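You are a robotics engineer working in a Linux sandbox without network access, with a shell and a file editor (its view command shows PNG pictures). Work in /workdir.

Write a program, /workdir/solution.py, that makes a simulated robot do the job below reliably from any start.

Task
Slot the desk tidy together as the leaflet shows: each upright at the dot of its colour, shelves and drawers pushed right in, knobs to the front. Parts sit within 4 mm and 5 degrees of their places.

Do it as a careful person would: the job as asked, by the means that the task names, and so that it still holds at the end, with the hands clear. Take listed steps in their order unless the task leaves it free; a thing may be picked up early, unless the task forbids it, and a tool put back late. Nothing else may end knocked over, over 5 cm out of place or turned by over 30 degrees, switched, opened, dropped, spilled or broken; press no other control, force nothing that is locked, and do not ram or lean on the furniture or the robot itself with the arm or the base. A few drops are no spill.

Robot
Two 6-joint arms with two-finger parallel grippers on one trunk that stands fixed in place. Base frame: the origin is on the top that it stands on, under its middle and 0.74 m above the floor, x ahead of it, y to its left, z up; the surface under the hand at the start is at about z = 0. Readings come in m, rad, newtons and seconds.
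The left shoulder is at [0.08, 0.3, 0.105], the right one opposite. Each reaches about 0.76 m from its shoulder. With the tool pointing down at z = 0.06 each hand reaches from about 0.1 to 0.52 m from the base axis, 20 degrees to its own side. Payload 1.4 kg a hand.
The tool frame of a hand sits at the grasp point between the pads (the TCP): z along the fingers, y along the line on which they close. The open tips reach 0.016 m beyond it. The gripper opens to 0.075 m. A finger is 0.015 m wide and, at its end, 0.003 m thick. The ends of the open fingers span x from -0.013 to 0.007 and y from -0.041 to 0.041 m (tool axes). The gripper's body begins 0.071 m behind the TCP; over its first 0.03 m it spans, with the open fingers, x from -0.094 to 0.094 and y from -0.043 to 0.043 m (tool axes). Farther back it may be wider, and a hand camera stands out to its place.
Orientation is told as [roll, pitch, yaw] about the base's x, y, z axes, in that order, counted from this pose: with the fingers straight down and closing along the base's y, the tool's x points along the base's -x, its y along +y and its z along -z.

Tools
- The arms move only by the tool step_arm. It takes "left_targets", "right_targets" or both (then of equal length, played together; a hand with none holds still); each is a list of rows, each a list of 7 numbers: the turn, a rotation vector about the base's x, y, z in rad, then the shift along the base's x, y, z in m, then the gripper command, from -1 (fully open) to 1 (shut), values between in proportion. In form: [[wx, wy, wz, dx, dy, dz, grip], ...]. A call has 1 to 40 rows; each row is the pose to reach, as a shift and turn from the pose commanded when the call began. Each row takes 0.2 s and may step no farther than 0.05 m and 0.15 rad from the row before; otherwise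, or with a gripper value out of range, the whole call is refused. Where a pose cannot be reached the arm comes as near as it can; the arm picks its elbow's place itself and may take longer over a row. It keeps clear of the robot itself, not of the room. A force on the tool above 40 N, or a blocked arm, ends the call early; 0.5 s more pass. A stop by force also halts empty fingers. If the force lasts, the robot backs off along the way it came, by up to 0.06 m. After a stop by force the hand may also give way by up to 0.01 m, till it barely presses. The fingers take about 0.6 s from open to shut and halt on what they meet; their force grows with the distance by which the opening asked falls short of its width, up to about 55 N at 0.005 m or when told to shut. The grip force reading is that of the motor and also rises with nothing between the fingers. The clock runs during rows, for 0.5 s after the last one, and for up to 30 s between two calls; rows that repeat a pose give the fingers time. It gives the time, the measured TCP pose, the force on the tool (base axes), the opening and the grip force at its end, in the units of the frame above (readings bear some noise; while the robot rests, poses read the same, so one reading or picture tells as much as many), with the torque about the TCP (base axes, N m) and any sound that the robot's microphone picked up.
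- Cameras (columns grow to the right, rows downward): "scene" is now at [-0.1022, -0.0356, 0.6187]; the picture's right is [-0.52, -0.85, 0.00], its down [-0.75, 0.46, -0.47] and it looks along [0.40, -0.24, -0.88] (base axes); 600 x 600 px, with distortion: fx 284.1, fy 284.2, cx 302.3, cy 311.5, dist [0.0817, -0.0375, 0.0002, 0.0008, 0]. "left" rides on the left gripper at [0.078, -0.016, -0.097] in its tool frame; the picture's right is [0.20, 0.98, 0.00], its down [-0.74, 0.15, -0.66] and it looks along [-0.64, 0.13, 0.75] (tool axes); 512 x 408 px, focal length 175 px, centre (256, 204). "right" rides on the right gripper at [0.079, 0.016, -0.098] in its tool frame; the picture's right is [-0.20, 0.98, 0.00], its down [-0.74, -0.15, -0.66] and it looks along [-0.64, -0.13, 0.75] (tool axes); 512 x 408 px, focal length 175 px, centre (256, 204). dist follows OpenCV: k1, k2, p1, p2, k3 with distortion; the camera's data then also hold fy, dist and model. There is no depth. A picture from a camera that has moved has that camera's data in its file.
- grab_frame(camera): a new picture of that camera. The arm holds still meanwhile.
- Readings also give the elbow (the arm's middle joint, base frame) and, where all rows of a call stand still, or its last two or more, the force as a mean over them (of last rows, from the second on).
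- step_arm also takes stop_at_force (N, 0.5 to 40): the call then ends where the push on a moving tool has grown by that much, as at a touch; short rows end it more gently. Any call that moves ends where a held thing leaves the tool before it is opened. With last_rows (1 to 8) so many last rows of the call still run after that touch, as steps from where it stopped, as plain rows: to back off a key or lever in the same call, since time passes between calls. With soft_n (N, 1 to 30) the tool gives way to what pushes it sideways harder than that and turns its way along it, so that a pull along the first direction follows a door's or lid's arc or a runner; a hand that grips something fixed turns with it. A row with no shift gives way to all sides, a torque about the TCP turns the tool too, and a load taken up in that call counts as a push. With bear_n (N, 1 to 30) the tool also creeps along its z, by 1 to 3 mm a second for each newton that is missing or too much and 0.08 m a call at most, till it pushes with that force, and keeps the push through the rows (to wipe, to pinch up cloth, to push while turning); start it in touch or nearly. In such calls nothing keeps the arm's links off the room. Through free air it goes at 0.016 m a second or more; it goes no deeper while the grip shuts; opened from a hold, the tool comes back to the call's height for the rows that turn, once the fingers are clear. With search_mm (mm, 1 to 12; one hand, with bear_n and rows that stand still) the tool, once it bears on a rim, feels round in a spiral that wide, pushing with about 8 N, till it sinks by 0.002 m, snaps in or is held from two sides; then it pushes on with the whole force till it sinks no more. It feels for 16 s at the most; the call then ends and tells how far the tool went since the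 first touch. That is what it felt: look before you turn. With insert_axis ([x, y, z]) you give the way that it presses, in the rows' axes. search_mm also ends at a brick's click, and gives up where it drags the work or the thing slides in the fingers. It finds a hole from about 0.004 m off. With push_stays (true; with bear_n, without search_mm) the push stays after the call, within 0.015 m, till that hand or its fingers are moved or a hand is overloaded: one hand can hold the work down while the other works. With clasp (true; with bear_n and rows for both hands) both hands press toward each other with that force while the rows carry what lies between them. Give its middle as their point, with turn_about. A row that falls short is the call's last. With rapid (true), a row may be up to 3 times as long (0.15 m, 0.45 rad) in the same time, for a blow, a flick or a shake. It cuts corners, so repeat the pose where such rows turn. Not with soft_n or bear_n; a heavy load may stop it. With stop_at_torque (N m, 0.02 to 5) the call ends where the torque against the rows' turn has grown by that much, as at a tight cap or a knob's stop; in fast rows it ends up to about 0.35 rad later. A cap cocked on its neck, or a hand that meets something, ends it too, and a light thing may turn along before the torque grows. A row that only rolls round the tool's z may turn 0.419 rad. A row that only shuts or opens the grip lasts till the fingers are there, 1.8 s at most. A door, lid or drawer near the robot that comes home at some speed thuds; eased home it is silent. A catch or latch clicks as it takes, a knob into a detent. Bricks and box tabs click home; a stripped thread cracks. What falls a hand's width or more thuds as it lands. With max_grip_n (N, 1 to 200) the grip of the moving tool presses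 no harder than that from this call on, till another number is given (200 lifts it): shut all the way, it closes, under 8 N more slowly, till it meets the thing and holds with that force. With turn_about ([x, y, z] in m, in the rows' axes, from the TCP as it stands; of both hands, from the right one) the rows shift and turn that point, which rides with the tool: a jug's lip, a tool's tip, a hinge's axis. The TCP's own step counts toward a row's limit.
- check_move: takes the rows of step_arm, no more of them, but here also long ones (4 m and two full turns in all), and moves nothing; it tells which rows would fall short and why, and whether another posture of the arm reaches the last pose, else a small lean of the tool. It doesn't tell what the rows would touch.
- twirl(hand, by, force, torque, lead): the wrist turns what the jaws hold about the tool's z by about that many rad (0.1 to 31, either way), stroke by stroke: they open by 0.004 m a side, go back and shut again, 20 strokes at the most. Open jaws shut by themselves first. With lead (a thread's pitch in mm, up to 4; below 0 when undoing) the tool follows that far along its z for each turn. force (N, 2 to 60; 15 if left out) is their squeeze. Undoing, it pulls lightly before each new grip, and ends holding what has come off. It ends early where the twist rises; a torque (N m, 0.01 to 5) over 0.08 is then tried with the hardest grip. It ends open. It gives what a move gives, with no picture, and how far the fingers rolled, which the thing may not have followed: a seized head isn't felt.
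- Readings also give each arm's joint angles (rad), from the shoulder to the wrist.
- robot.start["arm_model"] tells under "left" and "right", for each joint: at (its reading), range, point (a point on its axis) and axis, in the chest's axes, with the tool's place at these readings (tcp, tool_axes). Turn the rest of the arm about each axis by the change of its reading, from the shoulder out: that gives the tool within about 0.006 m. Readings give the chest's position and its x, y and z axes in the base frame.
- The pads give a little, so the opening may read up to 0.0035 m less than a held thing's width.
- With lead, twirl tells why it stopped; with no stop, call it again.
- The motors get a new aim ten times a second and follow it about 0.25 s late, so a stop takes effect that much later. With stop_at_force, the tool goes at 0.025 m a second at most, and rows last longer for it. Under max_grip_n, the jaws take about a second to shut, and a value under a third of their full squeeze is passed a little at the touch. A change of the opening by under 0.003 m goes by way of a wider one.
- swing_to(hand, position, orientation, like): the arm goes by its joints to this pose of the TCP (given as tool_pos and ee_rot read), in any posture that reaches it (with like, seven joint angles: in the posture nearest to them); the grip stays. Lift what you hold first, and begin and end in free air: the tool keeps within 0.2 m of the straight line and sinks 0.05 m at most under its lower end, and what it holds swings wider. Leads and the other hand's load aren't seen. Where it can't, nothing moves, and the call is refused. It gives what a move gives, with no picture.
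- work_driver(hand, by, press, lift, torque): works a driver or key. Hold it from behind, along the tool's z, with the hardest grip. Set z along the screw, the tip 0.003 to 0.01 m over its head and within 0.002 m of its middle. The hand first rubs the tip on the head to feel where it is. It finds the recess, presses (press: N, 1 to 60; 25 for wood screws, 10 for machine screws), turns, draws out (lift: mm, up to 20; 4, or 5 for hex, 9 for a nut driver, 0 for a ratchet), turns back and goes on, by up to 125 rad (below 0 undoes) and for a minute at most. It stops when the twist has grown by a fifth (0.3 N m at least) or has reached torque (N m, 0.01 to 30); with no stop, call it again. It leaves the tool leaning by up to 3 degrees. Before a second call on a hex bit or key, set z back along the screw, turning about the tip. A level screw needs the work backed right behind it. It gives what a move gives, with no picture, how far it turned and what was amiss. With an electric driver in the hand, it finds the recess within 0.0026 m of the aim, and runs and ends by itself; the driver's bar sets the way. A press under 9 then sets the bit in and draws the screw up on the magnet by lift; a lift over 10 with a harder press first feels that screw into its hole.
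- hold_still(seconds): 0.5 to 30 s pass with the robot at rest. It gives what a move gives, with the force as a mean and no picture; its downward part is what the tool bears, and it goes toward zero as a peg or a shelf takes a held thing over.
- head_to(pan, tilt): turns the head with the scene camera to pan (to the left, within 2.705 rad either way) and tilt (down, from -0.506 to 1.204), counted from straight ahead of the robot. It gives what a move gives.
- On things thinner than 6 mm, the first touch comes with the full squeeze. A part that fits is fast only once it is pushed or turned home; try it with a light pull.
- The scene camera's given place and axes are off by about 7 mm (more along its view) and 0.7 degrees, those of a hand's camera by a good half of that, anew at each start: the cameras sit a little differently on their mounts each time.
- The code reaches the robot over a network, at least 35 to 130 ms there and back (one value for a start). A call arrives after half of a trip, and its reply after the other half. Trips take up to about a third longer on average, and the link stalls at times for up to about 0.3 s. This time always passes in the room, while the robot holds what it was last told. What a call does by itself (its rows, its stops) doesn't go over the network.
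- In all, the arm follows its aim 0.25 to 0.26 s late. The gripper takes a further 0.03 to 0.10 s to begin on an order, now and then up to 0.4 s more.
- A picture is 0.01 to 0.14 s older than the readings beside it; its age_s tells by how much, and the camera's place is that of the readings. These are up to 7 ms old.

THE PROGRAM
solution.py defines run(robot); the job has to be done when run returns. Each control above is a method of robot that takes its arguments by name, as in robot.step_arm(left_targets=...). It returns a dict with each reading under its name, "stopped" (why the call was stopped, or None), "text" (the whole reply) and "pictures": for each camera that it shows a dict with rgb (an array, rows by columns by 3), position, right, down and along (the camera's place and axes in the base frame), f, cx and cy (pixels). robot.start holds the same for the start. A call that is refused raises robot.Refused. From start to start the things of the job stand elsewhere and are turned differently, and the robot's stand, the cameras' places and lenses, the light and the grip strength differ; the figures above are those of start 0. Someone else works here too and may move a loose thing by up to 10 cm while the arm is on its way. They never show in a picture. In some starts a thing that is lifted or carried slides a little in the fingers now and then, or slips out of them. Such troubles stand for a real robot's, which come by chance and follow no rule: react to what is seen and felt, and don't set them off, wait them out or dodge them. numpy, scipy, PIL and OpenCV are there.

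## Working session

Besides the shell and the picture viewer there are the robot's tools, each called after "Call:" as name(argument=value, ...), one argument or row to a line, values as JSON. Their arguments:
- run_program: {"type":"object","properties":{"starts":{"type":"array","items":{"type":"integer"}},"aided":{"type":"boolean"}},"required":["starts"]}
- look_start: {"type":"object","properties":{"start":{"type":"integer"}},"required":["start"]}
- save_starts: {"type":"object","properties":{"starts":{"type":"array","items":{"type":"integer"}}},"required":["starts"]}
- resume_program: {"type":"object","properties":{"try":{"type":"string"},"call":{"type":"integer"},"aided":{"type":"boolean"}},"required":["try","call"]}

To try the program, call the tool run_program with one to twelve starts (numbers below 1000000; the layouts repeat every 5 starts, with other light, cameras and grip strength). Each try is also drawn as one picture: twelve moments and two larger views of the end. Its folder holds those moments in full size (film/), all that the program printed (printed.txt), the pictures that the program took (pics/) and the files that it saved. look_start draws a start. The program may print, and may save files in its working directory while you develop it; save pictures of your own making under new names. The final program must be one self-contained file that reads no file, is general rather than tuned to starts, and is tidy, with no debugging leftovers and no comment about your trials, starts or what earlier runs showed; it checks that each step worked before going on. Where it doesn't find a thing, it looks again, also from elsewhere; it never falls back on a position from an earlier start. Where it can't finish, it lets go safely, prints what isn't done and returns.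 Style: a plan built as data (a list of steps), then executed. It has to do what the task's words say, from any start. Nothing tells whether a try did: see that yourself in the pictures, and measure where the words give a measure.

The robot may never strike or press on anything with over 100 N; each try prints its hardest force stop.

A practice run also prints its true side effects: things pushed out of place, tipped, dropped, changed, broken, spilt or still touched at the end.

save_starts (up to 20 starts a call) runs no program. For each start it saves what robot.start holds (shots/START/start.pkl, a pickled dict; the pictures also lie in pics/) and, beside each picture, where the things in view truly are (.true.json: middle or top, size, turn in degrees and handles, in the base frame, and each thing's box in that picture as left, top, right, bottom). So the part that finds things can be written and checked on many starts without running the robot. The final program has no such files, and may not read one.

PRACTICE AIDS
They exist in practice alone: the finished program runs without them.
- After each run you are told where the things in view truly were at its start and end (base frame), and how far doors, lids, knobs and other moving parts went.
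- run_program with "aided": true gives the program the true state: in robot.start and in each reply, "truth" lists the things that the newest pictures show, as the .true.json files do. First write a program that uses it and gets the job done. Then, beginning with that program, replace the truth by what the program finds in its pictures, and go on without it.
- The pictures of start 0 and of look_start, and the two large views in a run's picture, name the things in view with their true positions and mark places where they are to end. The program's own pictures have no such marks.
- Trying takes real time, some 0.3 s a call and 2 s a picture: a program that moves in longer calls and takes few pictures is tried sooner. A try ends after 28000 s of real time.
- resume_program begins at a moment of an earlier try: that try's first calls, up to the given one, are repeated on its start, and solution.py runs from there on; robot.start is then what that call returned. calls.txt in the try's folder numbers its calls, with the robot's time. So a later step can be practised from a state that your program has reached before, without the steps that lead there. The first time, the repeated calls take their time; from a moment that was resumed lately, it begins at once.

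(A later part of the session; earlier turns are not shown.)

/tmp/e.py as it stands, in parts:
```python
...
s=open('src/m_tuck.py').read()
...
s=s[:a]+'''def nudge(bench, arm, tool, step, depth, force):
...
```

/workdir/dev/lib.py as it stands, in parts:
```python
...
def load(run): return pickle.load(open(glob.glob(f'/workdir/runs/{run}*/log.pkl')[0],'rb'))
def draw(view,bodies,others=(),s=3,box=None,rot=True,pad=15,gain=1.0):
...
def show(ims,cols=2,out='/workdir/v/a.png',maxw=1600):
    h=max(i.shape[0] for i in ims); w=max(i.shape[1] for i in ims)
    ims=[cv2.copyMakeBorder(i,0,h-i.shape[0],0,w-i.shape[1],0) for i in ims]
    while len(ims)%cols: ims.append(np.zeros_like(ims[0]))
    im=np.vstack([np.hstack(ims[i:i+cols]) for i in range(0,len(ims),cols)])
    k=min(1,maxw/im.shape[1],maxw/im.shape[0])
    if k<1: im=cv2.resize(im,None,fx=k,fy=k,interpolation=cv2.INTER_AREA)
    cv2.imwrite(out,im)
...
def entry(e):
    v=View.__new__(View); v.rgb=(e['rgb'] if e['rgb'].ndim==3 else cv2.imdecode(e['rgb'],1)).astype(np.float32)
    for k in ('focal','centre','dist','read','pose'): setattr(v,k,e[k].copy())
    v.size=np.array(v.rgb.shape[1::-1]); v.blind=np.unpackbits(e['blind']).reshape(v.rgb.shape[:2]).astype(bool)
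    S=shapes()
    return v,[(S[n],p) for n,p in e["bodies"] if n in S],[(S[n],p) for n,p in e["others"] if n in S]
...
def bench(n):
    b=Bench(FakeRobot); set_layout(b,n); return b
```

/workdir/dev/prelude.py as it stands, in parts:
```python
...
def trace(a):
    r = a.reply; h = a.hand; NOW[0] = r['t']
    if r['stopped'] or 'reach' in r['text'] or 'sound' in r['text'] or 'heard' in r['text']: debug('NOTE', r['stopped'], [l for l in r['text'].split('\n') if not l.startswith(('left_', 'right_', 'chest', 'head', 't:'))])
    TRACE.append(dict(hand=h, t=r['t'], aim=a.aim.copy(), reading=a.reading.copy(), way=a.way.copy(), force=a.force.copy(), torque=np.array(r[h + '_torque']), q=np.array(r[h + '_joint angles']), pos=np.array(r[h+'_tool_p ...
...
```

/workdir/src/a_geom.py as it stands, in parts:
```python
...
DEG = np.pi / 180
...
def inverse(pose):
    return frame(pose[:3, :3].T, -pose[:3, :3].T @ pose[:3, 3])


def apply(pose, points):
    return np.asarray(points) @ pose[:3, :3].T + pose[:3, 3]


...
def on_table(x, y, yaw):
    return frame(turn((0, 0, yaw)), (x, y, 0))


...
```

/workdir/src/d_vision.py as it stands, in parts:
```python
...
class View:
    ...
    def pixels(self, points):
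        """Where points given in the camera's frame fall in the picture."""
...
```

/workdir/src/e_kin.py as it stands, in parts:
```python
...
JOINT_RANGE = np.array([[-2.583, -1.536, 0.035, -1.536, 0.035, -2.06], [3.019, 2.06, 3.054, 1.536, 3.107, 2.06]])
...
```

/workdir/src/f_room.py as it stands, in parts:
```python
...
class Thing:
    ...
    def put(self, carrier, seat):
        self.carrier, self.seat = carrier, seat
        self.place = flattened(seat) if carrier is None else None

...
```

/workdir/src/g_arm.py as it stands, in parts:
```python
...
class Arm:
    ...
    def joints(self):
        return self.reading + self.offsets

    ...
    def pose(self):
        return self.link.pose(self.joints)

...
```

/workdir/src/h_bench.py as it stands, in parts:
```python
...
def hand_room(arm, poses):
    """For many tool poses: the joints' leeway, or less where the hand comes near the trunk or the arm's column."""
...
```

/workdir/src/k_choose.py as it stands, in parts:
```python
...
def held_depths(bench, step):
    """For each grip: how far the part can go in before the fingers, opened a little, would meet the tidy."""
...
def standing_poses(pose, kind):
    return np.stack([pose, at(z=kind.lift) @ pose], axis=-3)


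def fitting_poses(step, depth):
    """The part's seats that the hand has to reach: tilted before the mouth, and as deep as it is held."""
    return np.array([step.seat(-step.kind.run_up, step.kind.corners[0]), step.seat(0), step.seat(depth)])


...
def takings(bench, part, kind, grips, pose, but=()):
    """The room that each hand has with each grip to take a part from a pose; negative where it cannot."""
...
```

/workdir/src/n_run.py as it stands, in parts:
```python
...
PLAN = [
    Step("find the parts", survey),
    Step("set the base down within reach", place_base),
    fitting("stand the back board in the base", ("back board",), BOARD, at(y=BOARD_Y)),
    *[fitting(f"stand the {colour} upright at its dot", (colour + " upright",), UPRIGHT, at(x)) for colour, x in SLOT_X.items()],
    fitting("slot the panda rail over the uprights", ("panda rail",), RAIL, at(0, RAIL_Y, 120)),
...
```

```bash
cd /workdir && cat dev/v1.py dev/lib.py; grep -n "held" runs/016_start2/debug.txt | tail -22 | cut -c1-140
```

```text
exec(open('/workdir/dev/lib.py').read())
run,tag=sys.argv[1],sys.argv[2]; times=list(map(float,sys.argv[3:])); log=load(run); ims=[]
for t in times:
    e=min((e for e in log[::-1] if e['tag']==tag),key=lambda e:abs(e['t']-t)); v,B,O=entry(e); print(e['t'],e['quality'],e['bodies'][0][0])
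    B=[(s,e['motion']@p) for s,p in B]
    ims.append(draw(v,B,O,s=2,box=[76,60,436,408],rot=False))
show(ims,3 if len(ims)>4 else 2,maxw=1900)
import glob,pickle,sys,time
for f in sorted(glob.glob('/workdir/src/[a-y]_*.py')): exec(compile(open(f).read(),f,'exec'))
np.set_printoptions(precision=3,suppress=True,linewidth=170)
def load(run): return pickle.load(open(glob.glob(f'/workdir/runs/{run}*/log.pkl')[0],'rb'))
def draw(view,bodies,others=(),s=3,box=None,rot=True,pad=15,gain=1.0):
    o=Outline(view,bodies,others,2)
    im=np.clip(view.rgb[...,::-1]*gain,0,255).astype(np.uint8)
    if box is None:
        box=[0,0,*view.size] if not o.count else [*np.maximum(o.pixels.min(0)-pad,0).astype(int),*np.minimum(o.pixels.max(0)+pad,view.size).astype(int)]
    c=cv2.resize(im[box[1]:box[3],box[0]:box[2]],None,fx=s,fy=s,interpolation=cv2.INTER_CUBIC)
    if o.count:
        m,_=o.support(np.zeros(o.count),0.8)
        for p,k in zip(o.pixels,m):
            q=((p-box[:2]+0.5)*s-0.5)*8
            cv2.circle(c,(int(q[0]),int(q[1])),8,(0,255,0) if k>0.4 else (0,0,255),-1,cv2.LINE_AA,3)
    return c[::-1,::-1].copy() if rot else c
def show(ims,cols=2,out='/workdir/v/a.png',maxw=1600):
    h=max(i.shape[0] for i in ims); w=max(i.shape[1] for i in ims)
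    ims=[cv2.copyMakeBorder(i,0,h-i.shape[0],0,w-i.shape[1],0) for i in ims]
    while len(ims)%cols: ims.append(np.zeros_like(ims[0]))
    im=np.vstack([np.hstack(ims[i:i+cols]) for i in range(0,len(ims),cols)])
    k=min(1,maxw/im.shape[1],maxw/im.shape[0])
    if k<1: im=cv2.resize(im,None,fx=k,fy=k,interpolation=cv2.INTER_AREA)
    cv2.imwrite(out,im)
def tw(T): t=pose_twist(T); return np.round(np.r_[t[:3]/MM,t[3:]/DEG],2)
exec(open('/workdir/dev/prelude.py').read())
class FakeRobot: start=pickle.load(open('/workdir/shots/3/start.pkl','rb'))
_b=None
def shapes():
    global _b
    if _b is None: _b={k:t.shape for k,t in Bench(FakeRobot).things.items()}
    return _b
def entry(e):
    v=View.__new__(View); v.rgb=(e['rgb'] if e['rgb'].ndim==3 else cv2.imdecode(e['rgb'],1)).astype(np.float32)
    for k in ('focal','centre','dist','read','pose'): setattr(v,k,e[k].copy())
    v.size=np.array(v.rgb.shape[1::-1]); v.blind=np.unpackbits(e['blind']).reshape(v.rgb.shape[:2]).astype(bool)
    S=shapes()
    return v,[(S[n],p) for n,p in e["bodies"] if n in S],[(S[n],p) for n,p in e["others"] if n in S]
import json
def picture(path):
    p=json.load(open(path[:-4]+'.json')); p['rgb']=cv2.imread(path)[...,::-1].copy(); return p
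def bench(n):
    b=Bench(FakeRobot); set_layout(b,n); return b
822: 533.8   held blue upright 0.56 258 [ 1.85 -0.42 -2.53  0.43  0.87  0.24]
823: 533.8   held blue upright 0.57 258 [ 1.75 -0.45 -2.35  0.46  0.83  0.19]
825: 537.9   held blue upright 0.56 259 [-0.03  0.04  0.64  0.38  0.16  0.05]
826: 537.9   held blue upright 0.56 262 [ 1.69 -0.3  -2.32  0.4   0.75  0.38]
827: 537.9   held blue upright 0.56 262 [ 1.73 -0.42 -2.37  0.5   0.76  0.28]
829: 540.4   held blue upright 0.62 260 [-0.01 -0.04  0.61  0.38  0.19 -0.11]
830: 540.4   held blue upright 0.62 254 [ 1.24 -0.42 -1.55  0.45  0.58 -0.02]
831: 540.4   held blue upright 0.62 254 [ 1.26 -0.49 -1.58  0.5   0.59 -0.07]
833: 543.3   held blue upright 0.63 258 [-0.19 -0.02  0.9   0.33  0.17 -0.12]
834: 543.3   held blue upright 0.62 258 [ 1.18 -0.32 -1.49  0.38  0.63  0.12]
836: 546.0   held blue upright 0.62 249 [-0.05 -0.07  0.55  0.36  0.2  -0.12]
837: 546.0   held blue upright 0.62 246 [ 1.18 -0.35 -1.6   0.38  0.59  0.09]
839: 547.8   held blue upright 0.61 259 [-0.01  0.02  0.5   0.52  0.2   0.09]
840: 547.8   held blue upright 0.62 264 [ 1.2  -0.39 -1.59  0.66  0.58  0.12]
841: 547.8   held blue upright 0.62 263 [ 1.23 -0.45 -1.62  0.71  0.59  0.09]
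843: 550.6   held blue upright 0.63 259 [0.01 0.03 0.54 0.46 0.28 0.08]
844: 550.6   held blue upright 0.62 264 [ 1.66 -0.43 -2.3   0.58  0.83  0.26]
846: 553.4   held blue upright 0.62 262 [-0.14  0.11  0.77  0.54  0.17  0.18]
847: 553.4   held blue upright 0.64 263 [ 1.24 -0.35 -1.68  0.69  0.64  0.25]
849: 556.1   held blue upright 0.61 260 [-0.12  0.1   0.73  0.49  0.15  0.19]
850: 556.1   held blue upright 0.63 263 [ 1.21 -0.36 -1.59  0.67  0.59  0.26]
851: 556.1   held blue upright 0.62 263 [ 1.23 -0.4  -1.62  0.71  0.59  0.24]
```

```bash
cd /workdir && python3 - <<'E'
import pickle,numpy as np
np.set_printoptions(precision=1,suppress=True,linewidth=170)
T=pickle.load(open('runs/016_start2/trace.pkl','rb'))
for r in T:
    if 526<r['t']<548: print(round(r['t'],1),r['hand'],(r['reading']*1000),((r['aim']-r['reading'])*1000),r['force'])
E
grep -c NOTE runs/016_start*/debug.txt; grep -h NOTE runs/016_start*/debug.txt | cut -c1-260 | head -20
```

```text
526.9 right [ 852.9  220.3 1502.3 1008.  1596.2  472.5] [  4.5 -11.3 -12.4  16.1   4.1  12.3] [-0.2 -0.9 -2.7]
527.9 right [ 853.   220.6 1499.4 1014.4 1584.2  474.3] [  4.4 -11.6  20.5   9.7  -3.9  10.9] [ 1.4  0.5 -0.1]
529.0 right [ 853.5  220.6 1510.4 1001.5 1592.   481.3] [  3.9 -11.6  10.1  -6.4   7.5   3.9] [3.2 1.4 0.8]
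530.0 right [ 854.2  220.5 1508.5 1003.3 1589.1  474.6] [  3.2 -11.5 -19.   19.8  -7.9  -8.8] [ 0.3 -0.3 -2.4]
532.0 right [ 846.7  229.9 1467.7 1030.6 1584.   465.3] [-3.7 18.5 -5.3 -1.8 -5.1 -6.1] [-2.7 -2.6 -2.8]
533.8 right [ 847.1  228.9 1493.5 1006.3 1585.   465.7] [ -0.6   3.3  33.3 -36.4   2.7   2.9] [1.6 1.6 0.7]
535.5 right [ 847.8  229.  1506.9  998.9 1586.7  467.3] [ -1.3  13.5  25.3 -23.2   4.8  -0.1] [-0.4  0.3  0.6]
537.9 right [ 837.5  225.6 1515.7  997.4 1589.9  456.1] [ -9.5   4.2  26.5  -1.2  26.4 -21. ] [1.2 3.2 3.8]
540.4 right [ 888.7  276.3 1445.6 1074.6 1701.7  475.8] [ 8.4 25.  -7.4 -4.3  6.3 21.2] [-1.9 -3.2 -2.2]
543.3 right [ 888.7  276.5 1446.9 1072.2 1706.9  481.1] [  1.2   6.7  27.5 -34.5 -16.7  -3.2] [0.8 1.  1.3]
546.0 right [ 887.4  282.  1446.7 1070.3 1706.8  480.5] [  2.4   1.   30.3 -35.1 -16.7  -2.6] [0.5 1.3 0.5]
547.8 right [ 868.9  263.9 1480.7 1055.5 1691.9  465.6] [ -3.6 -19.3  27.  -26.2  -7.5  -6.1] [ 1.4  2.  -0.3]
runs/016_start0/debug.txt:0
runs/016_start2/debug.txt:0
runs/016_start3/debug.txt:0
runs/016_start4/debug.txt:0
runs/016_start6/debug.txt:0
runs/016_start7/debug.txt:2
runs/016_start8/debug.txt:0
runs/016_start9/debug.txt:0
 111.2 NOTE None ['left hand out of reach, approached as far as the arm can: row 1 (row 1: joint 4 at its end (1 is at the shoulder); short by 0.004 m and 0.035 rad)', "left joints allow a turn about the tool's z of: [1.396, -2.793]"]
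 115.1 NOTE None ['left hand out of reach, approached as far as the arm can: row 1 (row 1: joint 4 at its end (1 is at the shoulder); short by 0.005 m and 0.035 rad)', "left joints allow a turn about the tool's z of: [1.571, -2.618]"]
```

```bash
cd /workdir && grep -E "drawer" runs/016_start3/debug.txt | grep -E "locate|PLACED|find" | awk '$1<60 || $1>1150 || /PLACED/' | sed 's/\[ */[/g; s/ *\]/]/g; s/  */ /g' | cut -c1-170 | head -70; grep -c PLACED runs/016_start*/debug.txt
```

```text
 18.7 locate pink drawer 0.89 [222.46 -265.96 -2.14 -0.27 -0.51 -87.4]
 18.7 PLACED pink drawer [222.46 -265.96 -2.14 -0.27 -0.51 -87.4] 
 18.7 find head pink drawer 0.86 144 [4.08 0.43 -0.15 -0.01 -0.02 0.09]
 18.7 locate mint drawer 0.92 [197.27 -367.24 -1.41 -0.33 -0.17 -118.47]
 18.7 PLACED mint drawer [197.27 -367.24 -1.41 -0.33 -0.17 -118.47] 
 18.7 find head mint drawer 0.92 87 [2.69 -1.17 -0.19 -0.02 -0.02 0.03]
 18.7 locate purple drawer 0.8 [404.32 -178.44 -0.04 -0.3 -0.43 -103.7]
 18.7 PLACED purple drawer [404.32 -178.44 -0.04 -0.3 -0.43 -103.7] 
 18.7 find head purple drawer 0.8 84 [4.42 0.98 0.24 0.02 -0.03 0.21]
1043.3 PLACED mint drawer [224.02 -267.13 0.91 0.14 -0.24 -87.83] [199.52 -369.27 0. -0. -0. -118.6]
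1187.7 find head pink drawer 0.0 0 [0. 0. 0. 0. 0. 0.]
1187.7 locate pink drawer 0.18 [209.2 -263.09 0.46 0.1 0.08 -88.69]
1187.7 find head mint drawer 0.0 0 [0.82 1.02 0.13 0.01 -0.01 0.15]
1187.7 locate mint drawer 0.2 [209.27 -256.45 -0.5 0.06 -0.05 -91.42]
1187.7 find head purple drawer 0.77 86 [0.04 -0.13 0.07 0.01 -0.01 0.34]
1200.0 find right pink drawer 0.46 225 [2.86 -6.98 -0.71 -0.69 -0.09 0.11]
1200.0 locate pink drawer 0.84 [193.05 -374.08 -0.56 -1.36 0.6 -117.95]
1200.0 PLACED pink drawer [193.05 -374.08 -0.56 -1.36 0.6 -117.95] [224.25 -267.9 0. 0. 0. -87.5]
1200.0 find right pink drawer 0.84 312 [3.02 -4.29 -0.58 -0.84 -0.58 0.08]
1204.4 find right pink drawer 0.91 245 [1.09 -3.48 0.17 -0.44 -0.09 -0.23]
1206.1 find right pink drawer 0.9 251 [0.25 -1.31 -0.22 -0.42 -0.11 -0.19]
1230.2 find right pink drawer 0.92 252 [0.79 -1.24 0.33 -0.21 0.04 0.37]
1237.5 find right pink drawer 0.79 232 [-0.48 -0.62 0.3 -0.07 0.05 -0.32]
1239.3 find right pink drawer 0.72 227 [0.87 -0.93 -0.18 -0.04 -0.05 -0.12]
runs/016_start0/debug.txt:8
runs/016_start2/debug.txt:7
runs/016_start3/debug.txt:9
runs/016_start4/debug.txt:7
runs/016_start6/debug.txt:7
runs/016_start7/debug.txt:8
runs/016_start8/debug.txt:7
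runs/016_start9/debug.txt:7
```

```bash
cd /workdir && grep -E "refit pink" runs/016_start4/debug.txt | tail -12 | cut -c1-120; cat > dev/v2.py <<'E'
exec(open('/workdir/dev/lib.py').read())
ims=[]
for a in sys.argv[1:]:
    run,t=a.split('@'); log=load('016_start'+run if len(run)<4 else run); t=float(t)
    e=min((e for e in log[::-1] if e['tag']=='refit'),key=lambda e:abs(e['t']-t)); v,B,O=entry(e); print(e['t'],e['quality'],e['bodies'][0][0])
    B=[(s,e['motion']@p) for s,p in B]
    c=v.pixels(apply(inverse(v.pose)@B[0][1],B[0][0].middle)); c=np.clip(c,110,v.size-110).astype(int)
    ims.append(draw(v,B,O,s=3,box=[*(c-105),*(c+105)],rot=False))
show(ims,3 if len(ims)>4 else 2,maxw=1900)
E
python3 dev/v2.py 4@1211.8 4@1235.6 4@1245.4 4@947.6 4@1069.3 4@819.3
```

```text
1180.5   refit pink drawer 0.68 174 [ 0.44 -0.15  2.    0.84 -0.15 -0.  ]
1180.5   refit pink drawer 0.68 179 [ 0.83 -0.53  1.99  1.09  0.12 -0.2 ]
1190.6   refit pink drawer 0.61 51 [ 0.11 -0.3   1.16 -0.92 -0.17 -0.18]
1190.6   refit pink drawer 0.6 52 [ 0.27 -0.24  1.33 -1.03 -0.06 -0.44]
1211.8   refit pink drawer 0.78 68 [-0.24 -0.15 -2.5  -0.28  0.48  0.03]
1235.6   refit pink drawer 0.88 78 [ 0.3  -0.05 -7.09  0.14 -0.8   0.12]
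1245.4   refit pink drawer 0.82 70 [  0.18  -0.07 -10.3   -0.06  -0.28   0.04]
1247.5   refit pink drawer 0.91 66 [ 0.11 -0.02 -0.09  0.03  0.04 -0.14]
1256.8   refit pink drawer 0.85 72 [ 0.15 -0.07 -9.84 -0.02 -0.28 -0.07]
1259.0   refit pink drawer 0.88 61 [ 0.05 -0.02 -0.15 -0.   -0.03  0.04]
1267.9   refit pink drawer 0.84 65 [ 0.15 -0.06 -9.29  0.04 -0.25 -0.15]
1270.1   refit pink drawer 0.9 61 [ 0.07 -0.03 -0.39 -0.02 -0.07  0.13]
1211.8 0.7845438348829721 pink drawer
1235.6 0.8770241310193329 pink drawer
1245.4 0.8210371895898648 pink drawer
947.6 0.64644797498606 shelf 2
1069.3 0.5259439442134562 shelf 3
819.3 0.8245960464108325 shelf 1
```

View /workdir/v/a.png

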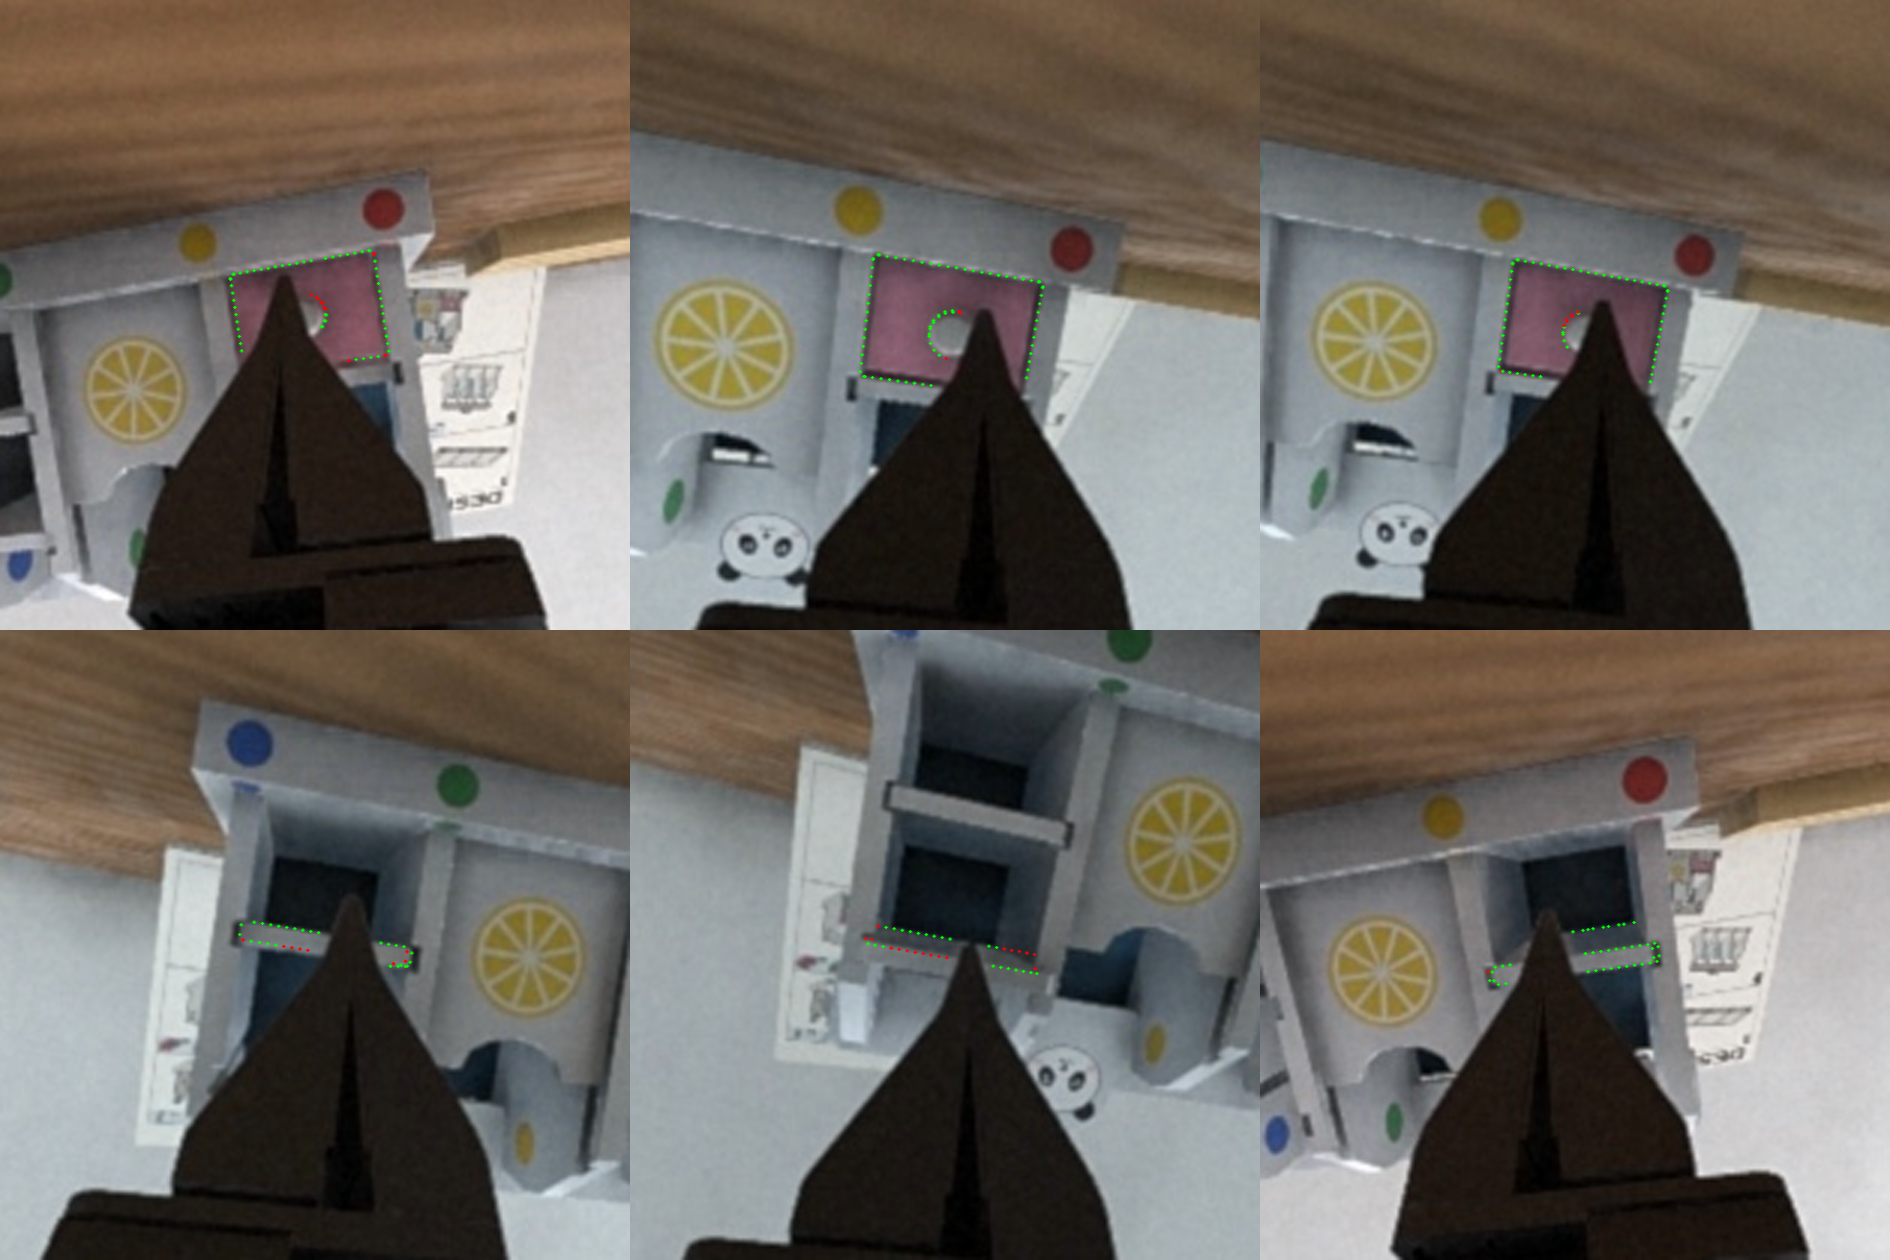

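```bash
cd /workdir && sq() { sed 's/\[ */[/g; s/ *\]/]/g; s/  */ /g' | cut -c1-170; }; awk '/STEP 1 /{o=1} o' runs/016_start6/debug.txt | grep -vE "learn|candidate|find head" | sq | head -40; echo; grep -h PLACED runs/016_start*/debug.txt | awk '$1>60' | sq; for s in 0 2 3 4 7 8 9; do grep -E "base pose" runs/016_start$s/debug.txt | tail -1 | sq | cut -c1-70;  awk '/STEP 2 /{exit} /offsets/{l=$0} END{print l}' runs/016_start$s/debug.txt | sq; done
```

```text
 56.3 STEP 1 set the base down within reach 
 56.3 base pose [325. 115.64 0. 0. 0. -75.] 0.148 0.036 [0.07 0.22 0.23 0.23 0.23 0.08 0.16 0.12 0.12 0.14 0.16 0.25 0.25]
 56.3 hold stand the back board in the base back board left 0 14 0.07
 56.3 hold stand the red upright at its dot red upright right 4 14 0.22
 56.3 hold stand the yellow upright at its dot yellow upright right 3 14 0.22
 56.3 hold stand the green upright at its dot green upright right 2 14 0.23
 56.3 hold stand the blue upright at its dot blue upright right 2 14 0.23
 56.3 hold slot the panda rail over the uprights panda rail left 6 14 0.08
 56.3 hold slide the lemon panel down the middle lemon panel left 4 56 0.16
 56.3 push left 0.34 [0.34 0. -0.94] [-0.94 0. -0.34]
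 56.3 hold push in the left shelf shelf 1 left 1 42 0.12
 56.3 push right 0.33 [0. 0.87 -0.5] [-0. -0.5 -0.87]
 56.3 hold push in the lower right shelf shelf 2 left 1 42 0.12
 56.3 stopover shelf 2 left 0.06 [164.5 459.96 14. 0. 0. -69.45]
 56.3 hold push in the lower right shelf shelf 2 left 1 42 0.24
 56.3 push right 0.31 [0.43 0.75 -0.5] [-0.25 -0.43 -0.87]
 56.3 hold push in the upper right shelf shelf 3 left 3 62 0.12
 56.3 stopover shelf 3 left 0.08 [164.5 459.96 14. 0. 0. -69.45]
 56.3 hold push in the upper right shelf shelf 3 left 1 66 0.24
 56.3 push left 0.33 [0. 0.87 -0.5] [-0. -0.5 -0.87]
 56.3 hold push in the pink drawer pink drawer left 0 40 0.23
 56.3 stopover pink drawer right 0.19 [210. -240. 0. -0. -0. -135.]
 56.3 hold push in the pink drawer pink drawer right 0 40 0.25
 56.3 push right 0.31 [0. 0.77 -0.64] [-0. -0.64 -0.77]
 56.3 hold push in the mint drawer mint drawer right 0 40 0.25
 56.3 push right 0.3 [0.38 0.66 -0.64] [-0.32 -0.56 -0.77]
 56.3 hold push in the purple drawer purple drawer right 0 56 0.25
 56.3 push left 0.33 [0. 0.87 -0.5] [-0. -0.5 -0.87]
 62.7 travel left 0.025 2 0.18 [0.59 0.28 1.72 1.14 1.57 0.87]
 66.2 find left base 0.96 690 [-1.15 -0.85 -0.29 -0.07 0.57 -0.1]
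 66.2 offsets [0.21 0.03 -0.33 -2.16 -2.17 -4.08] place [306.02 100.17 -74.31] seen [-0.64 -0.47 -0.2 -0.07 0.2 -0.03]
 68.1 find left base 0.95 674 [0.79 -1.43 -0.59 0.02 0.12 -0.36]
 68.1 offsets [0.03 0.01 -0.37 -2.14 -2.22 -4.15] place [306.1 100.13 -74.4] seen [0.38 -0.69 -0.31 0.01 0.06 -0.16]
 69.3 settle [-2.74 -2.71 2.15 -0.97 -1.03 -2.45] [1. 1. 1. -1. 1. -1.] 0.88
 72.3 gripped base [1.02 -0.54 0.08 0.22 -0. -0.07] 0.0631
 75.7 settle [-3.33 -4.07 2.93 -3.66 3.06 -5.19] [1. -1. -1. 1. -1. 1.] 1.75
 75.7 held base 0.87 715 [1.15 -0.05 0.18 -0.12 -0.06 0.26]
 75.7 held base 0.87 715 [1.16 -0.05 0.18 -0.12 -0.06 0.26]
 75.7 travel left 0.025 2 0.03 [0.52 0.34 1.73 1.07 1.57 0.78]
 78.0 held base 0.87 715 [1.15 -0.05 0.18 -0.12 -0.05 0.26]

 94.4 PLACED purple drawer [197.99 -753.3 -1.47 -0.55 -0.07 -119.76] [181.8 -598.86 0. -0. -0. -116.37]
1043.3 PLACED mint drawer [224.02 -267.13 0.91 0.14 -0.24 -87.83] [199.52 -369.27 0. -0. -0. -118.6]
1200.0 PLACED pink drawer [193.05 -374.08 -0.56 -1.36 0.6 -117.95] [224.25 -267.9 0. 0. 0. -87.5]
 61.1 base pose [310. -323.64 0. -0. -0. -150.] 0.118 0.011 [0.23 0.24
 94.4 offsets [-0.02 -0.05 0.03 -0.26 -1.3 -3.11] place [311.34 -323.65 -150.26] seen [-0.17 -0.22 0.47 -0.06 0.06 -0.01]
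 46.3 base pose [280. 105.81 0. 0. 0. -67.5] 0.079 0.012 [0.04 0.23 0.
 78.7 offsets [0.4 -0.46 0.62 -0.49 0.37 -2.98] place [280.96 105.4 -67.54] seen [-0.29 -0.15 0.18 -0.03 0.06 0.]
 44.5 base pose [280. 131.66 0. 0. 0. -67.5] 0.1 0.026 [0.06 0.22 0.14
 74.6 offsets [0.11 -0.09 0.12 0.14 0.96 -0.7] place [279.82 131.09 -67.59] seen [-0.44 -0.19 0.01 -0.03 0.11 -0.]
 47.3 base pose [325. 90.66 0. 0. 0. -75.] 0.127 0.035 [0.11 0.22 0.11
 79.3 offsets [0.02 0.28 0.13 0.71 0.85 -0.8] place [325.18 91.63 -75.32] seen [-0.4 0.03 -0.05 0.02 0.1 0.]
 45.4 base pose [280. 105.62 0. 0. 0. -67.5] 0.075 0.013 [0.04 0.23 0.
 79.0 offsets [-0.27 0.03 0. -0.25 0.47 -2.59] place [278.2 105.8 -67.42] seen [-0.06 -0.11 0.18 -0.01 0.01 -0.]
 46.3 base pose [280. 145.56 0. 0. 0. -67.5] 0.113 0.029 [0.06 0.22 0.
 76.3 offsets [-0.14 -0.02 0.05 -0.06 0.98 -0.45] place [280.7 145.31 -67.35] seen [-0.46 -0.29 -0.08 -0.07 0.11 0.]
 48.5 base pose [325. 90.81 0. 0. 0. -75.] 0.127 0.036 [0.11 0.22 0.11
 82.2 offsets [-0.15 0.2 0.2 0.58 0.81 -1.74] place [324.29 90.78 -75.08] seen [-0.07 0.17 0.52 0.07 0.02 -0.]
```

```bash
cd /workdir && sq() { sed 's/\[ */[/g; s/ *\]/]/g; s/  */ /g' | cut -c1-170; }; grep -A2 -E "find head purple" runs/016_start3/debug.txt | grep offsets | sq | awk '{print $1, $(NF-9), $(NF-8), $(NF-7)}' | tr '\n' ';'; echo; grep -hE "NOTE" runs/0{0,1}*/debug.txt | grep -v "out of reach" | cut -c1-200 | head; for s in 0 2 3 4 7 8 9; do echo "== $s"; awk '/== tuck/{name=$4" "$5} /held/{l=$0} /> hover/{print l}' runs/016_start$s/debug.txt | sq | awk '{gsub(/[][]/,""); if (($(NF-3))^2>12 || ($(NF-1))^2>4) print}'; done
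```

```text
18.7 [403.91 -177.67 -103.81];74.6 [406.52 -179.14 -103.82];208.3 [406.94 -178.91 -103.77];292.3 [408.15 -180.19 -103.67];460.6 [408.05 -181.2 -103.52];537.1 [407.9 -181.63 -103.43];614.7 [407.91 -181.99 -103.34];676.5 [408.36 -182.71 -103.31];765.9 [408.59 -182.93 -103.26];1043.3 [408.23 -182.08 -103.16];1187.7 [408.06 -182.18 -103.08];
== 0
 295.0 held yellow upright 0.74 257 0.67 -0.15 -4.15 0.17 3.63 -0.14
 323.3 held yellow upright 0.74 256 0.85 -0.1 -3.39 0.15 2.36 -0.05
 474.9 held blue upright 0.69 269 0.01 0. -5.72 0.48 0.89 -0.05
== 2
 343.1 held yellow upright 0.56 260 -2.1 -0.19 -9.38 0.11 5.4 0.39
== 3
 711.5 held lemon panel 0.83 117 1.26 0.37 -3.57 -0.37 2.25 0.18
== 4
 203.8 held red upright 0.84 186 -3.6 0.19 -8.54 -0.27 -1.08 0.18
 517.3 held blue upright 0.75 276 -1.03 -0.28 -10.36 0.04 0.77 0.43
1152.6 held pink drawer 0.74 184 1.2 -0.04 -0.06 -0.2 2.45 -0.24
== 7
 652.4 held lemon panel 0.75 119 1.46 0.35 -3.97 -0.39 2.48 -0.14
== 8
== 9
 115.8 held back board 0.81 191 2.76 0.07 -7.04 -0.01 0.84 0.12
 195.9 held red upright 0.74 186 -1.79 0.09 -7.29 0.04 3.18 -0.09
 601.6 held panda rail 0.79 179 0.88 0.13 -8.25 -0.24 -1.63 -0.17
 675.0 held lemon panel 0.59 146 0.04 -0.54 -11.64 -0.49 -1.16 0.07
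 700.8 held lemon panel 0.5 132 1.06 -0.29 -3.68 -0.34 -1.6 -0.11grep: runs/00*/debug.txt: No such file or directory
```

```bash
cd /workdir && sq() { sed 's/\[ */[/g; s/ *\]/]/g; s/  */ /g' | cut -c1-170; }; awk '$1>77' runs/016_start6/debug.txt | grep -vE "learn|candidate" | sq | head -20; cat dev/stub.py | cut -c1-220
```

```text
 78.0 held base 0.87 715 [1.15 -0.05 0.18 -0.12 -0.05 0.26]
 78.0 held base 0.87 715 [1.15 -0.05 0.18 -0.12 -0.05 0.26]
 79.7 settle [-4.3 2.84 5.09 4.08 -2.28 -0.03] [1. 1. 1. -1. 1. -1.] 3.28
 80.7 settle [4.53 -0.22 1.43 -2. 4.64 6.08] [-1. 1. 1. 1. -1. -1.] 0.98
 87.1 find left base 0.95 663 [-0.24 -0.49 0.35 -0.11 0.01 -0.04]
 87.1 offsets [0.05 0.06 -0.42 -2.19 -2.18 -4.13] place [325.08 115.56 -75.04] seen [-0.08 -0.24 0.2 -0.06 0.01 0.]
 87.1 STEP 2 stand the back board in the base 
 87.1 find head base 0.89 207 [-2.49 -5.19 -1.58 -0.13 0.02 0.14]
 87.1 offsets [3.1 -13.8 7.44 -1.13 0.3 0.9] place [323.67 116.27 -75.14] seen [0. 0. 0. 0. 0. 0.]
 87.1 find head shelf rest 0.84 122 [-0.3 0.25 -0.1 -0.01 0. -0.02]
 87.1 offsets [3.1 -13.8 7.43 -1.13 0.3 0.9] place [202.07 378.45 -69.94] seen [0. 0. 0. 0. 0. 0.]
 87.1 find head long holder 0.81 119 [-0.24 0.21 -0.06 -0. 0. 0.1]
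 87.1 offsets [3.1 -13.8 7.43 -1.13 0.3 0.9] place [393.49 398.42 -89.95] seen [0. 0. 0. 0. 0. 0.]
 87.1 find head short holder 0.65 612 [-1.32 -0.96 -1.42 -0.02 0.18 -0.01]
 87.1 offsets [3.2 -13.83 7.42 -1.12 0.31 0.88] place [321.96 -133.27 -65.5] seen [0. 0. 0. 0. 0. 0.]
 87.1 find head pink drawer 0.84 138 [0.47 0.26 -0.2 -0.02 -0.01 -0.09]
 87.1 offsets [3.19 -13.83 7.4 -1.12 0.31 0.88] place [211.42 -273.85 -92.46] seen [0. 0. 0. 0. 0. 0.]
 87.1 find head mint drawer 0.79 154 [1.15 0.18 0.07 0. -0.01 0.02]
 87.1 offsets [3.19 -13.83 7.39 -1.12 0.31 0.89] place [279.75 -388.97 -53.6] seen [0. 0. 0. 0. 0. 0.]
 87.1 find head purple drawer 0.78 126 [0.16 -0.07 -0.12 -0.01 -0. 0.04]
"""kinematic stand-in: python3 stub.py START"""
import sys,pickle,time
import types
mod=types.ModuleType('sol'); sys.modules['sol']=mod; g=mod.__dict__; g['STUB']=1
exec(compile(open('/workdir/solution.py').read(),'/workdir/solution.py','exec'),g); globals().update({k:v for k,v in g.items() if not k.startswith('__')})
BAND=np.array([6,15,15,14,12,12])*1e-3
class Robot:
    class Refused(Exception): pass
    def __init__(s,n):
        s.start=pickle.load(open(f'/workdir/shots/{n}/start.pkl','rb')); s.r=dict(s.start); s.t=0
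        s.pose={h:frame(Rotation.from_euler('xyz',s.r[h+'_ee_rot']).as_matrix()@TOOL_DOWN,s.r[h+'_tool_pos']) for h in HANDS}
        s.q={h:Linkage(h).joints(s.pose[h]) for h in HANDS}
        s.mount={h:inverse(s.pose[h])@View(s.start['pictures'][h]).read for h in HANDS}
        s.thick={h:0 for h in HANDS}; s.looks=0; s.w={}; s.calls=0
    def step_arm(s,**k):
        s.calls+=1
        for h in HANDS:
            if h+'_targets' not in k: continue
            rows=np.array(k[h+'_targets']); assert len(rows)<=40 and np.isfinite(rows).all()
            P=s.pose[h]; prev=P
            for r in rows:
                Q=frame(turn(r[:3])@P[:3,:3],P[:3,3]+r[3:6]); d=pose_twist(inverse(prev)@Q); prev=Q
                assert norm(d[:3])<=.05 and norm(d[3:])<=.15,d
                c=Linkage(h).joints(Q); assert np.isfinite(c).all(); s.q[h]=np.clip(s.q[h],c-BAND,c+BAND)
            s.pose[h]=Q; Q=Linkage(h).pose(s.q[h]); s.t+=.2*len(rows)+.6
            w=(1-r[6])/2*.075
            if w==0 and s.w.get(h,1)>0:
                s.thick[h]=0
                for t in B[0].known():
                    y=np.linspace(-.036,.036,145); ins=t.shape.hull.distance(apply(inverse(t.pose)@Q,np.c_[0*y,y,0*y+.009]))<0.0002
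                    if ins[72]: s.thick[h]=.0634 if t.name=="base" else ins.sum()*.0005-.0007
            s.w[h]=w; s.r.update({h+'_tool_pos':Q[:3,3].tolist(),h+'_ee_rot':Rotation.from_matrix(Q[:3,:3]@TOOL_DOWN).as_euler('xyz').tolist(),h+'_opening':w if w else s.thick[h],'t':s.t})
        return dict(s.r)
    def grab_frame(s,camera):
        s.looks+=1
        p=dict(s.start['pictures'][camera])
        if camera!='scene':
            C=Linkage(camera).pose(s.q[camera])@s.mount[camera]; p.update(position=C[:3,3],right=C[:3,0],down=C[:3,1],along=C[:3,2])
        return {'pictures':{camera:p}}
    def __getattr__(s,k): return lambda **kw: dict(s.r)
class FakeFit(Fit):
    def __init__(s,view,bodies,twists,others=(),reach=10,traced=None):
        s.amounts=np.zeros(twists.shape[1]); s.motion=np.eye(4); s.quality=.9; s.count=300; s.doubt=twists@twists.T*1e-2
g['Fit']=FakeFit
N=int(sys.argv[1]); B=[]
rng=np.random.default_rng(int(sys.argv[2]) if len(sys.argv)>2 else 0); DY=float(sys.argv[3]) if len(sys.argv)>3 else 0
def locate(self,view,root,area):
    B[:]=[self]; x,y,w=LAYOUTS[root.name][N%5]; e=rng.normal(size=3)*(len(sys.argv)>2)
    return on_table(x+e[0]*.006,y+DY+e[1]*.006,(w+e[2]*6)*DEG)@shift(y=0.006*('drawer' in root.name)),0.9
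Bench.locate=locate
def sort_uprights(b,v):
    for c,x in (('green',-57),('red',-19),('blue',19),('yellow',57)): b.things[c+' upright'].seat=at(x)
    return True
g['sort_uprights']=sort_uprights; g['keep']=lambda *a:None; g['save_log']=lambda:None
t=time.time(); r=Robot(N); g['run'](r); print('cpu',time.time()-t,'sim',r.t,'looks',r.looks,'calls',r.calls)
```

```bash
cd /workdir && cat > dev/k1.py <<'E'
exec(open('/workdir/dev/lib.py').read())
g=globals(); g['debug']=lambda *a:None
np.set_printoptions(precision=2,suppress=True,linewidth=200)
def why(arm,poses):
    j=arm.link.joints(poses); out=[]
    if not np.isfinite(j).all(): return 'far '
    room=np.minimum(j-JOINT_RANGE[0],JOINT_RANGE[1]-j); room[...,2]=np.minimum(room[...,2],j[...,2]-.5)
    k=room.min(0).argmin(); r=hand_room(arm,poses).min()
    return f'{r:5.2f}'+(f'q{k}' if r>room.min()-1e-6 else 'bd')
n=int(sys.argv[1]); b=bench(n); b.base.put(None,on_table(float(sys.argv[2]),float(sys.argv[3]),float(sys.argv[4])*DEG))
for i in map(int,sys.argv[5:]):
    st=PLAN[i]; k=st.kind; print(st.title,held_depths(b,st))
    for a in b.arms:
        for p in st.parts:
            t=takings(b,b.things[p],k,[*k.grips,*k.spare_grips],b.things[p].pose,[b.things[q] for s in st.earlier for q in s.parts if q not in st.parts])[b.arms.index(a)]
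            print(' ',a.hand[0],'take',*[why(a,standing_poses(b.things[p].pose,k)@gr)+('!' if t[j]==-1 else ' ') for j,gr in enumerate([*k.grips,*k.spare_grips])])
        print(' ',a.hand[0],'fit ',*[why(a,b.base.pose@fitting_poses(st,d)@gr)+' ' for gr,d in zip(k.grips,held_depths(b,st))])
E
python3 dev/k1.py 1 .325 .115 -75 2 7; python3 dev/k1.py 2 .28 .105 -67.5 2 7;  python3 dev/k1.py 0 .28 -.294 -142.5 9 11
```

```text
stand the back board in the base [14, 14, 14, 14, 14, 14, 14, 14, 14, 14, 14, 14, 14, 14, 14, 14]
  l take  0.01q3   0.13q3   0.11q3   0.08q3  -0.13q3   0.18q3  -0.31q3   0.19q3   0.19q3   0.00q3  -0.52q3   0.17q3  -0.04q3   0.12q3  -0.45q3   0.10q3 
  l fit   0.11q3  -0.30q5  -0.09q3  -0.21q5   0.30q3  -0.50q3   0.50q3  far   -0.30q3  -0.14q5   0.58bd  far    0.12q3  -0.37q5   0.43q3  far  
  r take far ! far ! far ! far ! far ! far ! far ! far ! far ! far ! far ! far ! far ! far ! far ! far !
  r fit  far   far   far   far   far   far   far   far   far   far   far    0.40q2  far   far   far    0.09q2 
slot the panda rail over the uprights [14, 14, 14, 14, 14, 14, 14, 14, 14, 14, 14, 14, 14, 14, 14, 14]
  l take  0.19q5   0.42q3   0.33q5   0.34q3   0.16q5   0.44q3   0.03q5   0.47q3  -0.18q5   0.48q3! -0.34q5   0.41q5  -0.13q5   0.42q3! -0.32q5   0.28q5 
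  l fit  -0.10q3  -0.53q3  -0.40q3  -0.24q3  -0.07q3  -0.52q3   0.15q3  far    0.41q3  far    0.59q3  far    0.14q3  far    0.30q3  far  
  r take far ! far ! far ! far ! far ! far ! far ! far ! far ! far ! far ! far ! far ! far ! far ! far !
  r fit  far   far   far   far   far   far   far   far   far   far   far    0.16q2  far   far   far    0.03q3 
stand the back board in the base [14, 14, 14, 14, 14, 14, 14, 14, 14, 14, 14, 14, 14, 14, 14, 14]
  l take -0.03q3   0.09q3   0.07q3   0.03q3  -0.16q3   0.12q3  -0.35q3   0.14q3   0.14q3  -0.04q3  -0.58q3   0.11q3  -0.08q3   0.08q3  -0.55q3   0.04q3 
  l fit   0.21q3  -0.51q5   0.02q3  -0.43q5   0.42q3  -0.60q5   0.48bd  -0.70q5  -0.18q3  -0.37q5   0.47bd  -1.02q3   0.22q3  -0.57q5   0.42bd  far  
  r take far ! far ! far ! far ! far ! far ! far ! far ! far ! far ! far ! far ! far ! far ! far ! far !
  r fit  far   far   far   far   far   far   far    0.16q3  far   far   far    0.47q3  far   far   far    0.16q3 
slot the panda rail over the uprights [14, 14, 14, 14, 14, 14, 14, 14, 14, 14, 14, 14, 14, 14, 14, 14]
  l take  0.23q5   0.39q3   0.35q3   0.32q3   0.20q5   0.41q3   0.07q5   0.43q3  -0.13q5   0.43q3! -0.29q3   0.38q3  -0.08q5   0.38q3! -0.27q5   0.26q5 
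  l fit   0.02q3  -0.57q5  -0.25q3  -0.47q5   0.05q3  -0.59q5   0.28q3  -0.75q3   0.41bd  far    0.41bd  far    0.25q3  far    0.32bd  far  
  r take far ! far ! far ! far ! far ! far ! far ! far ! far ! far ! far ! far ! far ! far ! far ! far !
  r fit  far   far   far   far   far   far   far   far   far   far   far    0.30q3  far   far   far    0.04q3 
push in the left shelf [58, 42, 68, 20, 76]
  l take -0.20bd  -0.15bd  -0.19bd  -0.08bd  -0.29q5   0.27bd   0.36bd   0.14bd   0.44q3 
  l take  0.15q5   0.17bd   0.02q5   0.20bd  -0.14q5   0.41bd   0.47q3   0.31bd   0.40q3 
  l take  0.18q3   0.27q3   0.06q3   0.33q3  -0.09q3   0.35q3   0.32q3   0.34q3   0.24q3 
  l fit   0.25q2  far    0.43bd  far    0.40bd 
  r take -0.17bd  -0.14bd  -0.16bd  -0.08bd  -0.18bd   0.27bd   0.01q3   0.14bd  far !
  r take  0.02bd!  0.04bd   0.02bd!  0.08bd   0.02bd!  0.34bd   0.17q3   0.23bd  -0.13q3 
  r take  0.31bd   0.33bd   0.26bd   0.38bd   0.19bd   0.50q3   0.23q3   0.45bd  -0.04q3 
  r fit   0.18q5   0.31bd   0.00q5   0.37bd  -0.20q5 
push in the upper right shelf [72, 66, 74, 62, 76]
  l take -0.20bd  -0.15bd  -0.19bd  -0.08bd  -0.29q5   0.27bd   0.36bd   0.14bd   0.44q3 
  l take  0.15q5   0.17bd   0.02q5   0.20bd  -0.14q5   0.41bd   0.47q3   0.31bd   0.40q3 
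  l take  0.18q3   0.27q3   0.06q3   0.33q3  -0.09q3   0.35q3   0.32q3   0.34q3   0.24q3 
  l fit  far   far   far   far    0.26bd 
  r take -0.17bd  -0.14bd  -0.16bd  -0.08bd  -0.18bd   0.27bd   0.01q3   0.14bd  far !
  r take  0.02bd!  0.04bd   0.02bd!  0.08bd   0.02bd!  0.34bd   0.17q3   0.23bd  -0.13q3 
  r take  0.31bd   0.33bd   0.26bd   0.38bd   0.19bd   0.50q3   0.23q3   0.45bd  -0.04q3 
  r fit  -0.12q5  -0.02bd  -0.37q5  -0.01bd  -0.57q5 
```

```bash
cd /workdir && python3 - <<'E'
import pickle,numpy as np
np.set_printoptions(precision=1,suppress=True,linewidth=170)
for run,a,b in (('3',1274,1291),('4',1150,1163)):
  T=pickle.load(open(f'runs/016_start{run}/trace.pkl','rb')); p=None
  for r in T:
    if a<r['t']<b:
        if p is not None: print(round(r['t'],1),r['hand'],'moved',(r['reading']-p)*1000,'lag',((r['aim']-r['reading'])*1000),r['way'],r['force'])
        p=r['reading']
  print(p)
  s=pickle.load(open(f'runs/016_start{run}/state12.pkl','rb')); print([x['band']*1000 for x in s['arms']])
E
```

```text
1275.5 right moved [ 5.8 -0.3  0.7 -2.1  0.2  0.9] lag [  2.6 -19.8  14.7 -11.8 -10.2   8.6] [ 1. -1.  1. -1. -1.  1.] [ 0.7  3.2 -0.7]
1276.5 right moved [  0.8 -14.3  -1.4   3.4   1.    1. ] lag [  1.7  -5.5  16.   13.8 -11.2   7.6] [ 1. -1.  1.  1. -1.  1.] [ 0.2  3.5 -0.1]
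1277.5 right moved [-4.5  1.2  1.3  7.3 -2.6 -5.1] lag [-1.  17.7 14.7  6.4 -8.6 -6. ] [-1.  1.  1.  1. -1. -1.] [-0.1  0.7 -0.6]
1279.3 right moved [  5.    0.9   8.2 -28.2   3.    3.5] lag [-2.4 18.7 14.  -4.  -0.4 -0.1] [0. 0. 0. 0. 0. 0.] [0.1 1.2 1. ]
1281.2 right moved [-13.8   3.3 -15.3  -3.6  -3.3 -20.2] lag [-11.2  30.8 -23.2  13.9 -13.2  -8.8] [0. 0. 0. 0. 0. 0.] [-0.5 -4.3 -0.8]
1282.7 right moved [-0.1  1.2 -2.8  3.2  1.2  2.3] lag [ -9.9  19.9 -11.4   6.8   0.6  -5.6] [0. 0. 0. 0. 0. 0.] [ 0.  -2.7 -1.6]
1285.1 right moved [-12.1  -3.4  19.   -1.7   1.2  -6.6] lag [-9.1 -0.3  9.7 22.2 12.1 -4.4] [0. 0. 0. 0. 0. 0.] [0.1 2.5 0.3]
1287.3 right moved [ -0.6  28.  -56.3  50.4  11.5  56.6] lag [-13.4  34.2 -30.4  14.1  29.5  11.1] [0. 0. 0. 0. 0. 0.] [-3.3 -5.2 -1.3]
1290.0 right moved [-0.2 12.6 -8.8  4.5  0.   2.5] lag [-16.9  24.7 -26.4   9.7  28.5 -13.2] [0. 0. 0. 0. 0. 0.] [-2.  -4.  -1.3]
[1.5 0.5 1.4 0.9 2.  1. ]
[array([ 4.4, 13.9, 14.8,  9.9, 11.5, 10.6]), array([ 3.6, 12.3, 16. , 18. , 10.9,  8.4])]
1151.6 right moved [-3.4 -1.2  0.9 -0.1 -1.5 -2.3] lag [ -1.4 -12.6 -22.7  20.7  -9.5  -6.1] [-1. -1. -1.  1. -1. -1.] [-0.3 -1.2 -1.5]
1152.6 right moved [  2.2  -0.1 -10.9  16.4  -0.3   4.2] lag [  3.6 -12.5 -12.9   5.4  -9.1   7.1] [ 1. -1. -1.  1. -1.  1.] [ 0.1 -1.1 -2. ]
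1154.4 right moved [  0.7   3.    3.2 -16.1   1.7   1.8] lag [ -0.7  10.   21.  -12.7  -1.2  -3.4] [0. 0. 0. 0. 0. 0.] [-0.2  1.1  1. ]
1156.2 right moved [-18.3   3.9 -18.3  -1.   -6.6 -22.3] lag [ -5.7  19.2  -8.8  -9.6  -9.5 -10.4] [0. 0. 0. 0. 0. 0.] [-0.2 -3.2 -0.3]
1157.7 right moved [ 0.  -0.1 -0.6  0.7  0.   0. ] lag [-4.7  9.9  1.3 -6.2  4.2 -5.4] [0. 0. 0. 0. 0. 0.] [-0.9 -3.1 -1.1]
1160.0 right moved [-9.  -0.2 11.9 -0.3  1.7 -3.3] lag [ -6.4 -11.9  28.   11.5  15.1  -7.1] [0. 0. 0. 0. 0. 0.] [-0.1  4.2  0.2]
1162.3 right moved [ -7.9  36.4 -60.7  40.3  14.   51.2] lag [-6.2 14.4 -9.2  9.8 28.4 10.6] [0. 0. 0. 0. 0. 0.] [-1.6 -3.8 -1.6]
[1.3 0.5 1.4 0.9 2.  1. ]
[array([ 3.9, 11.2, 12.7, 10.7, 12. ,  8. ]), array([ 3.7, 11.7, 15.1, 10.9,  9.7,  8.9])]
```

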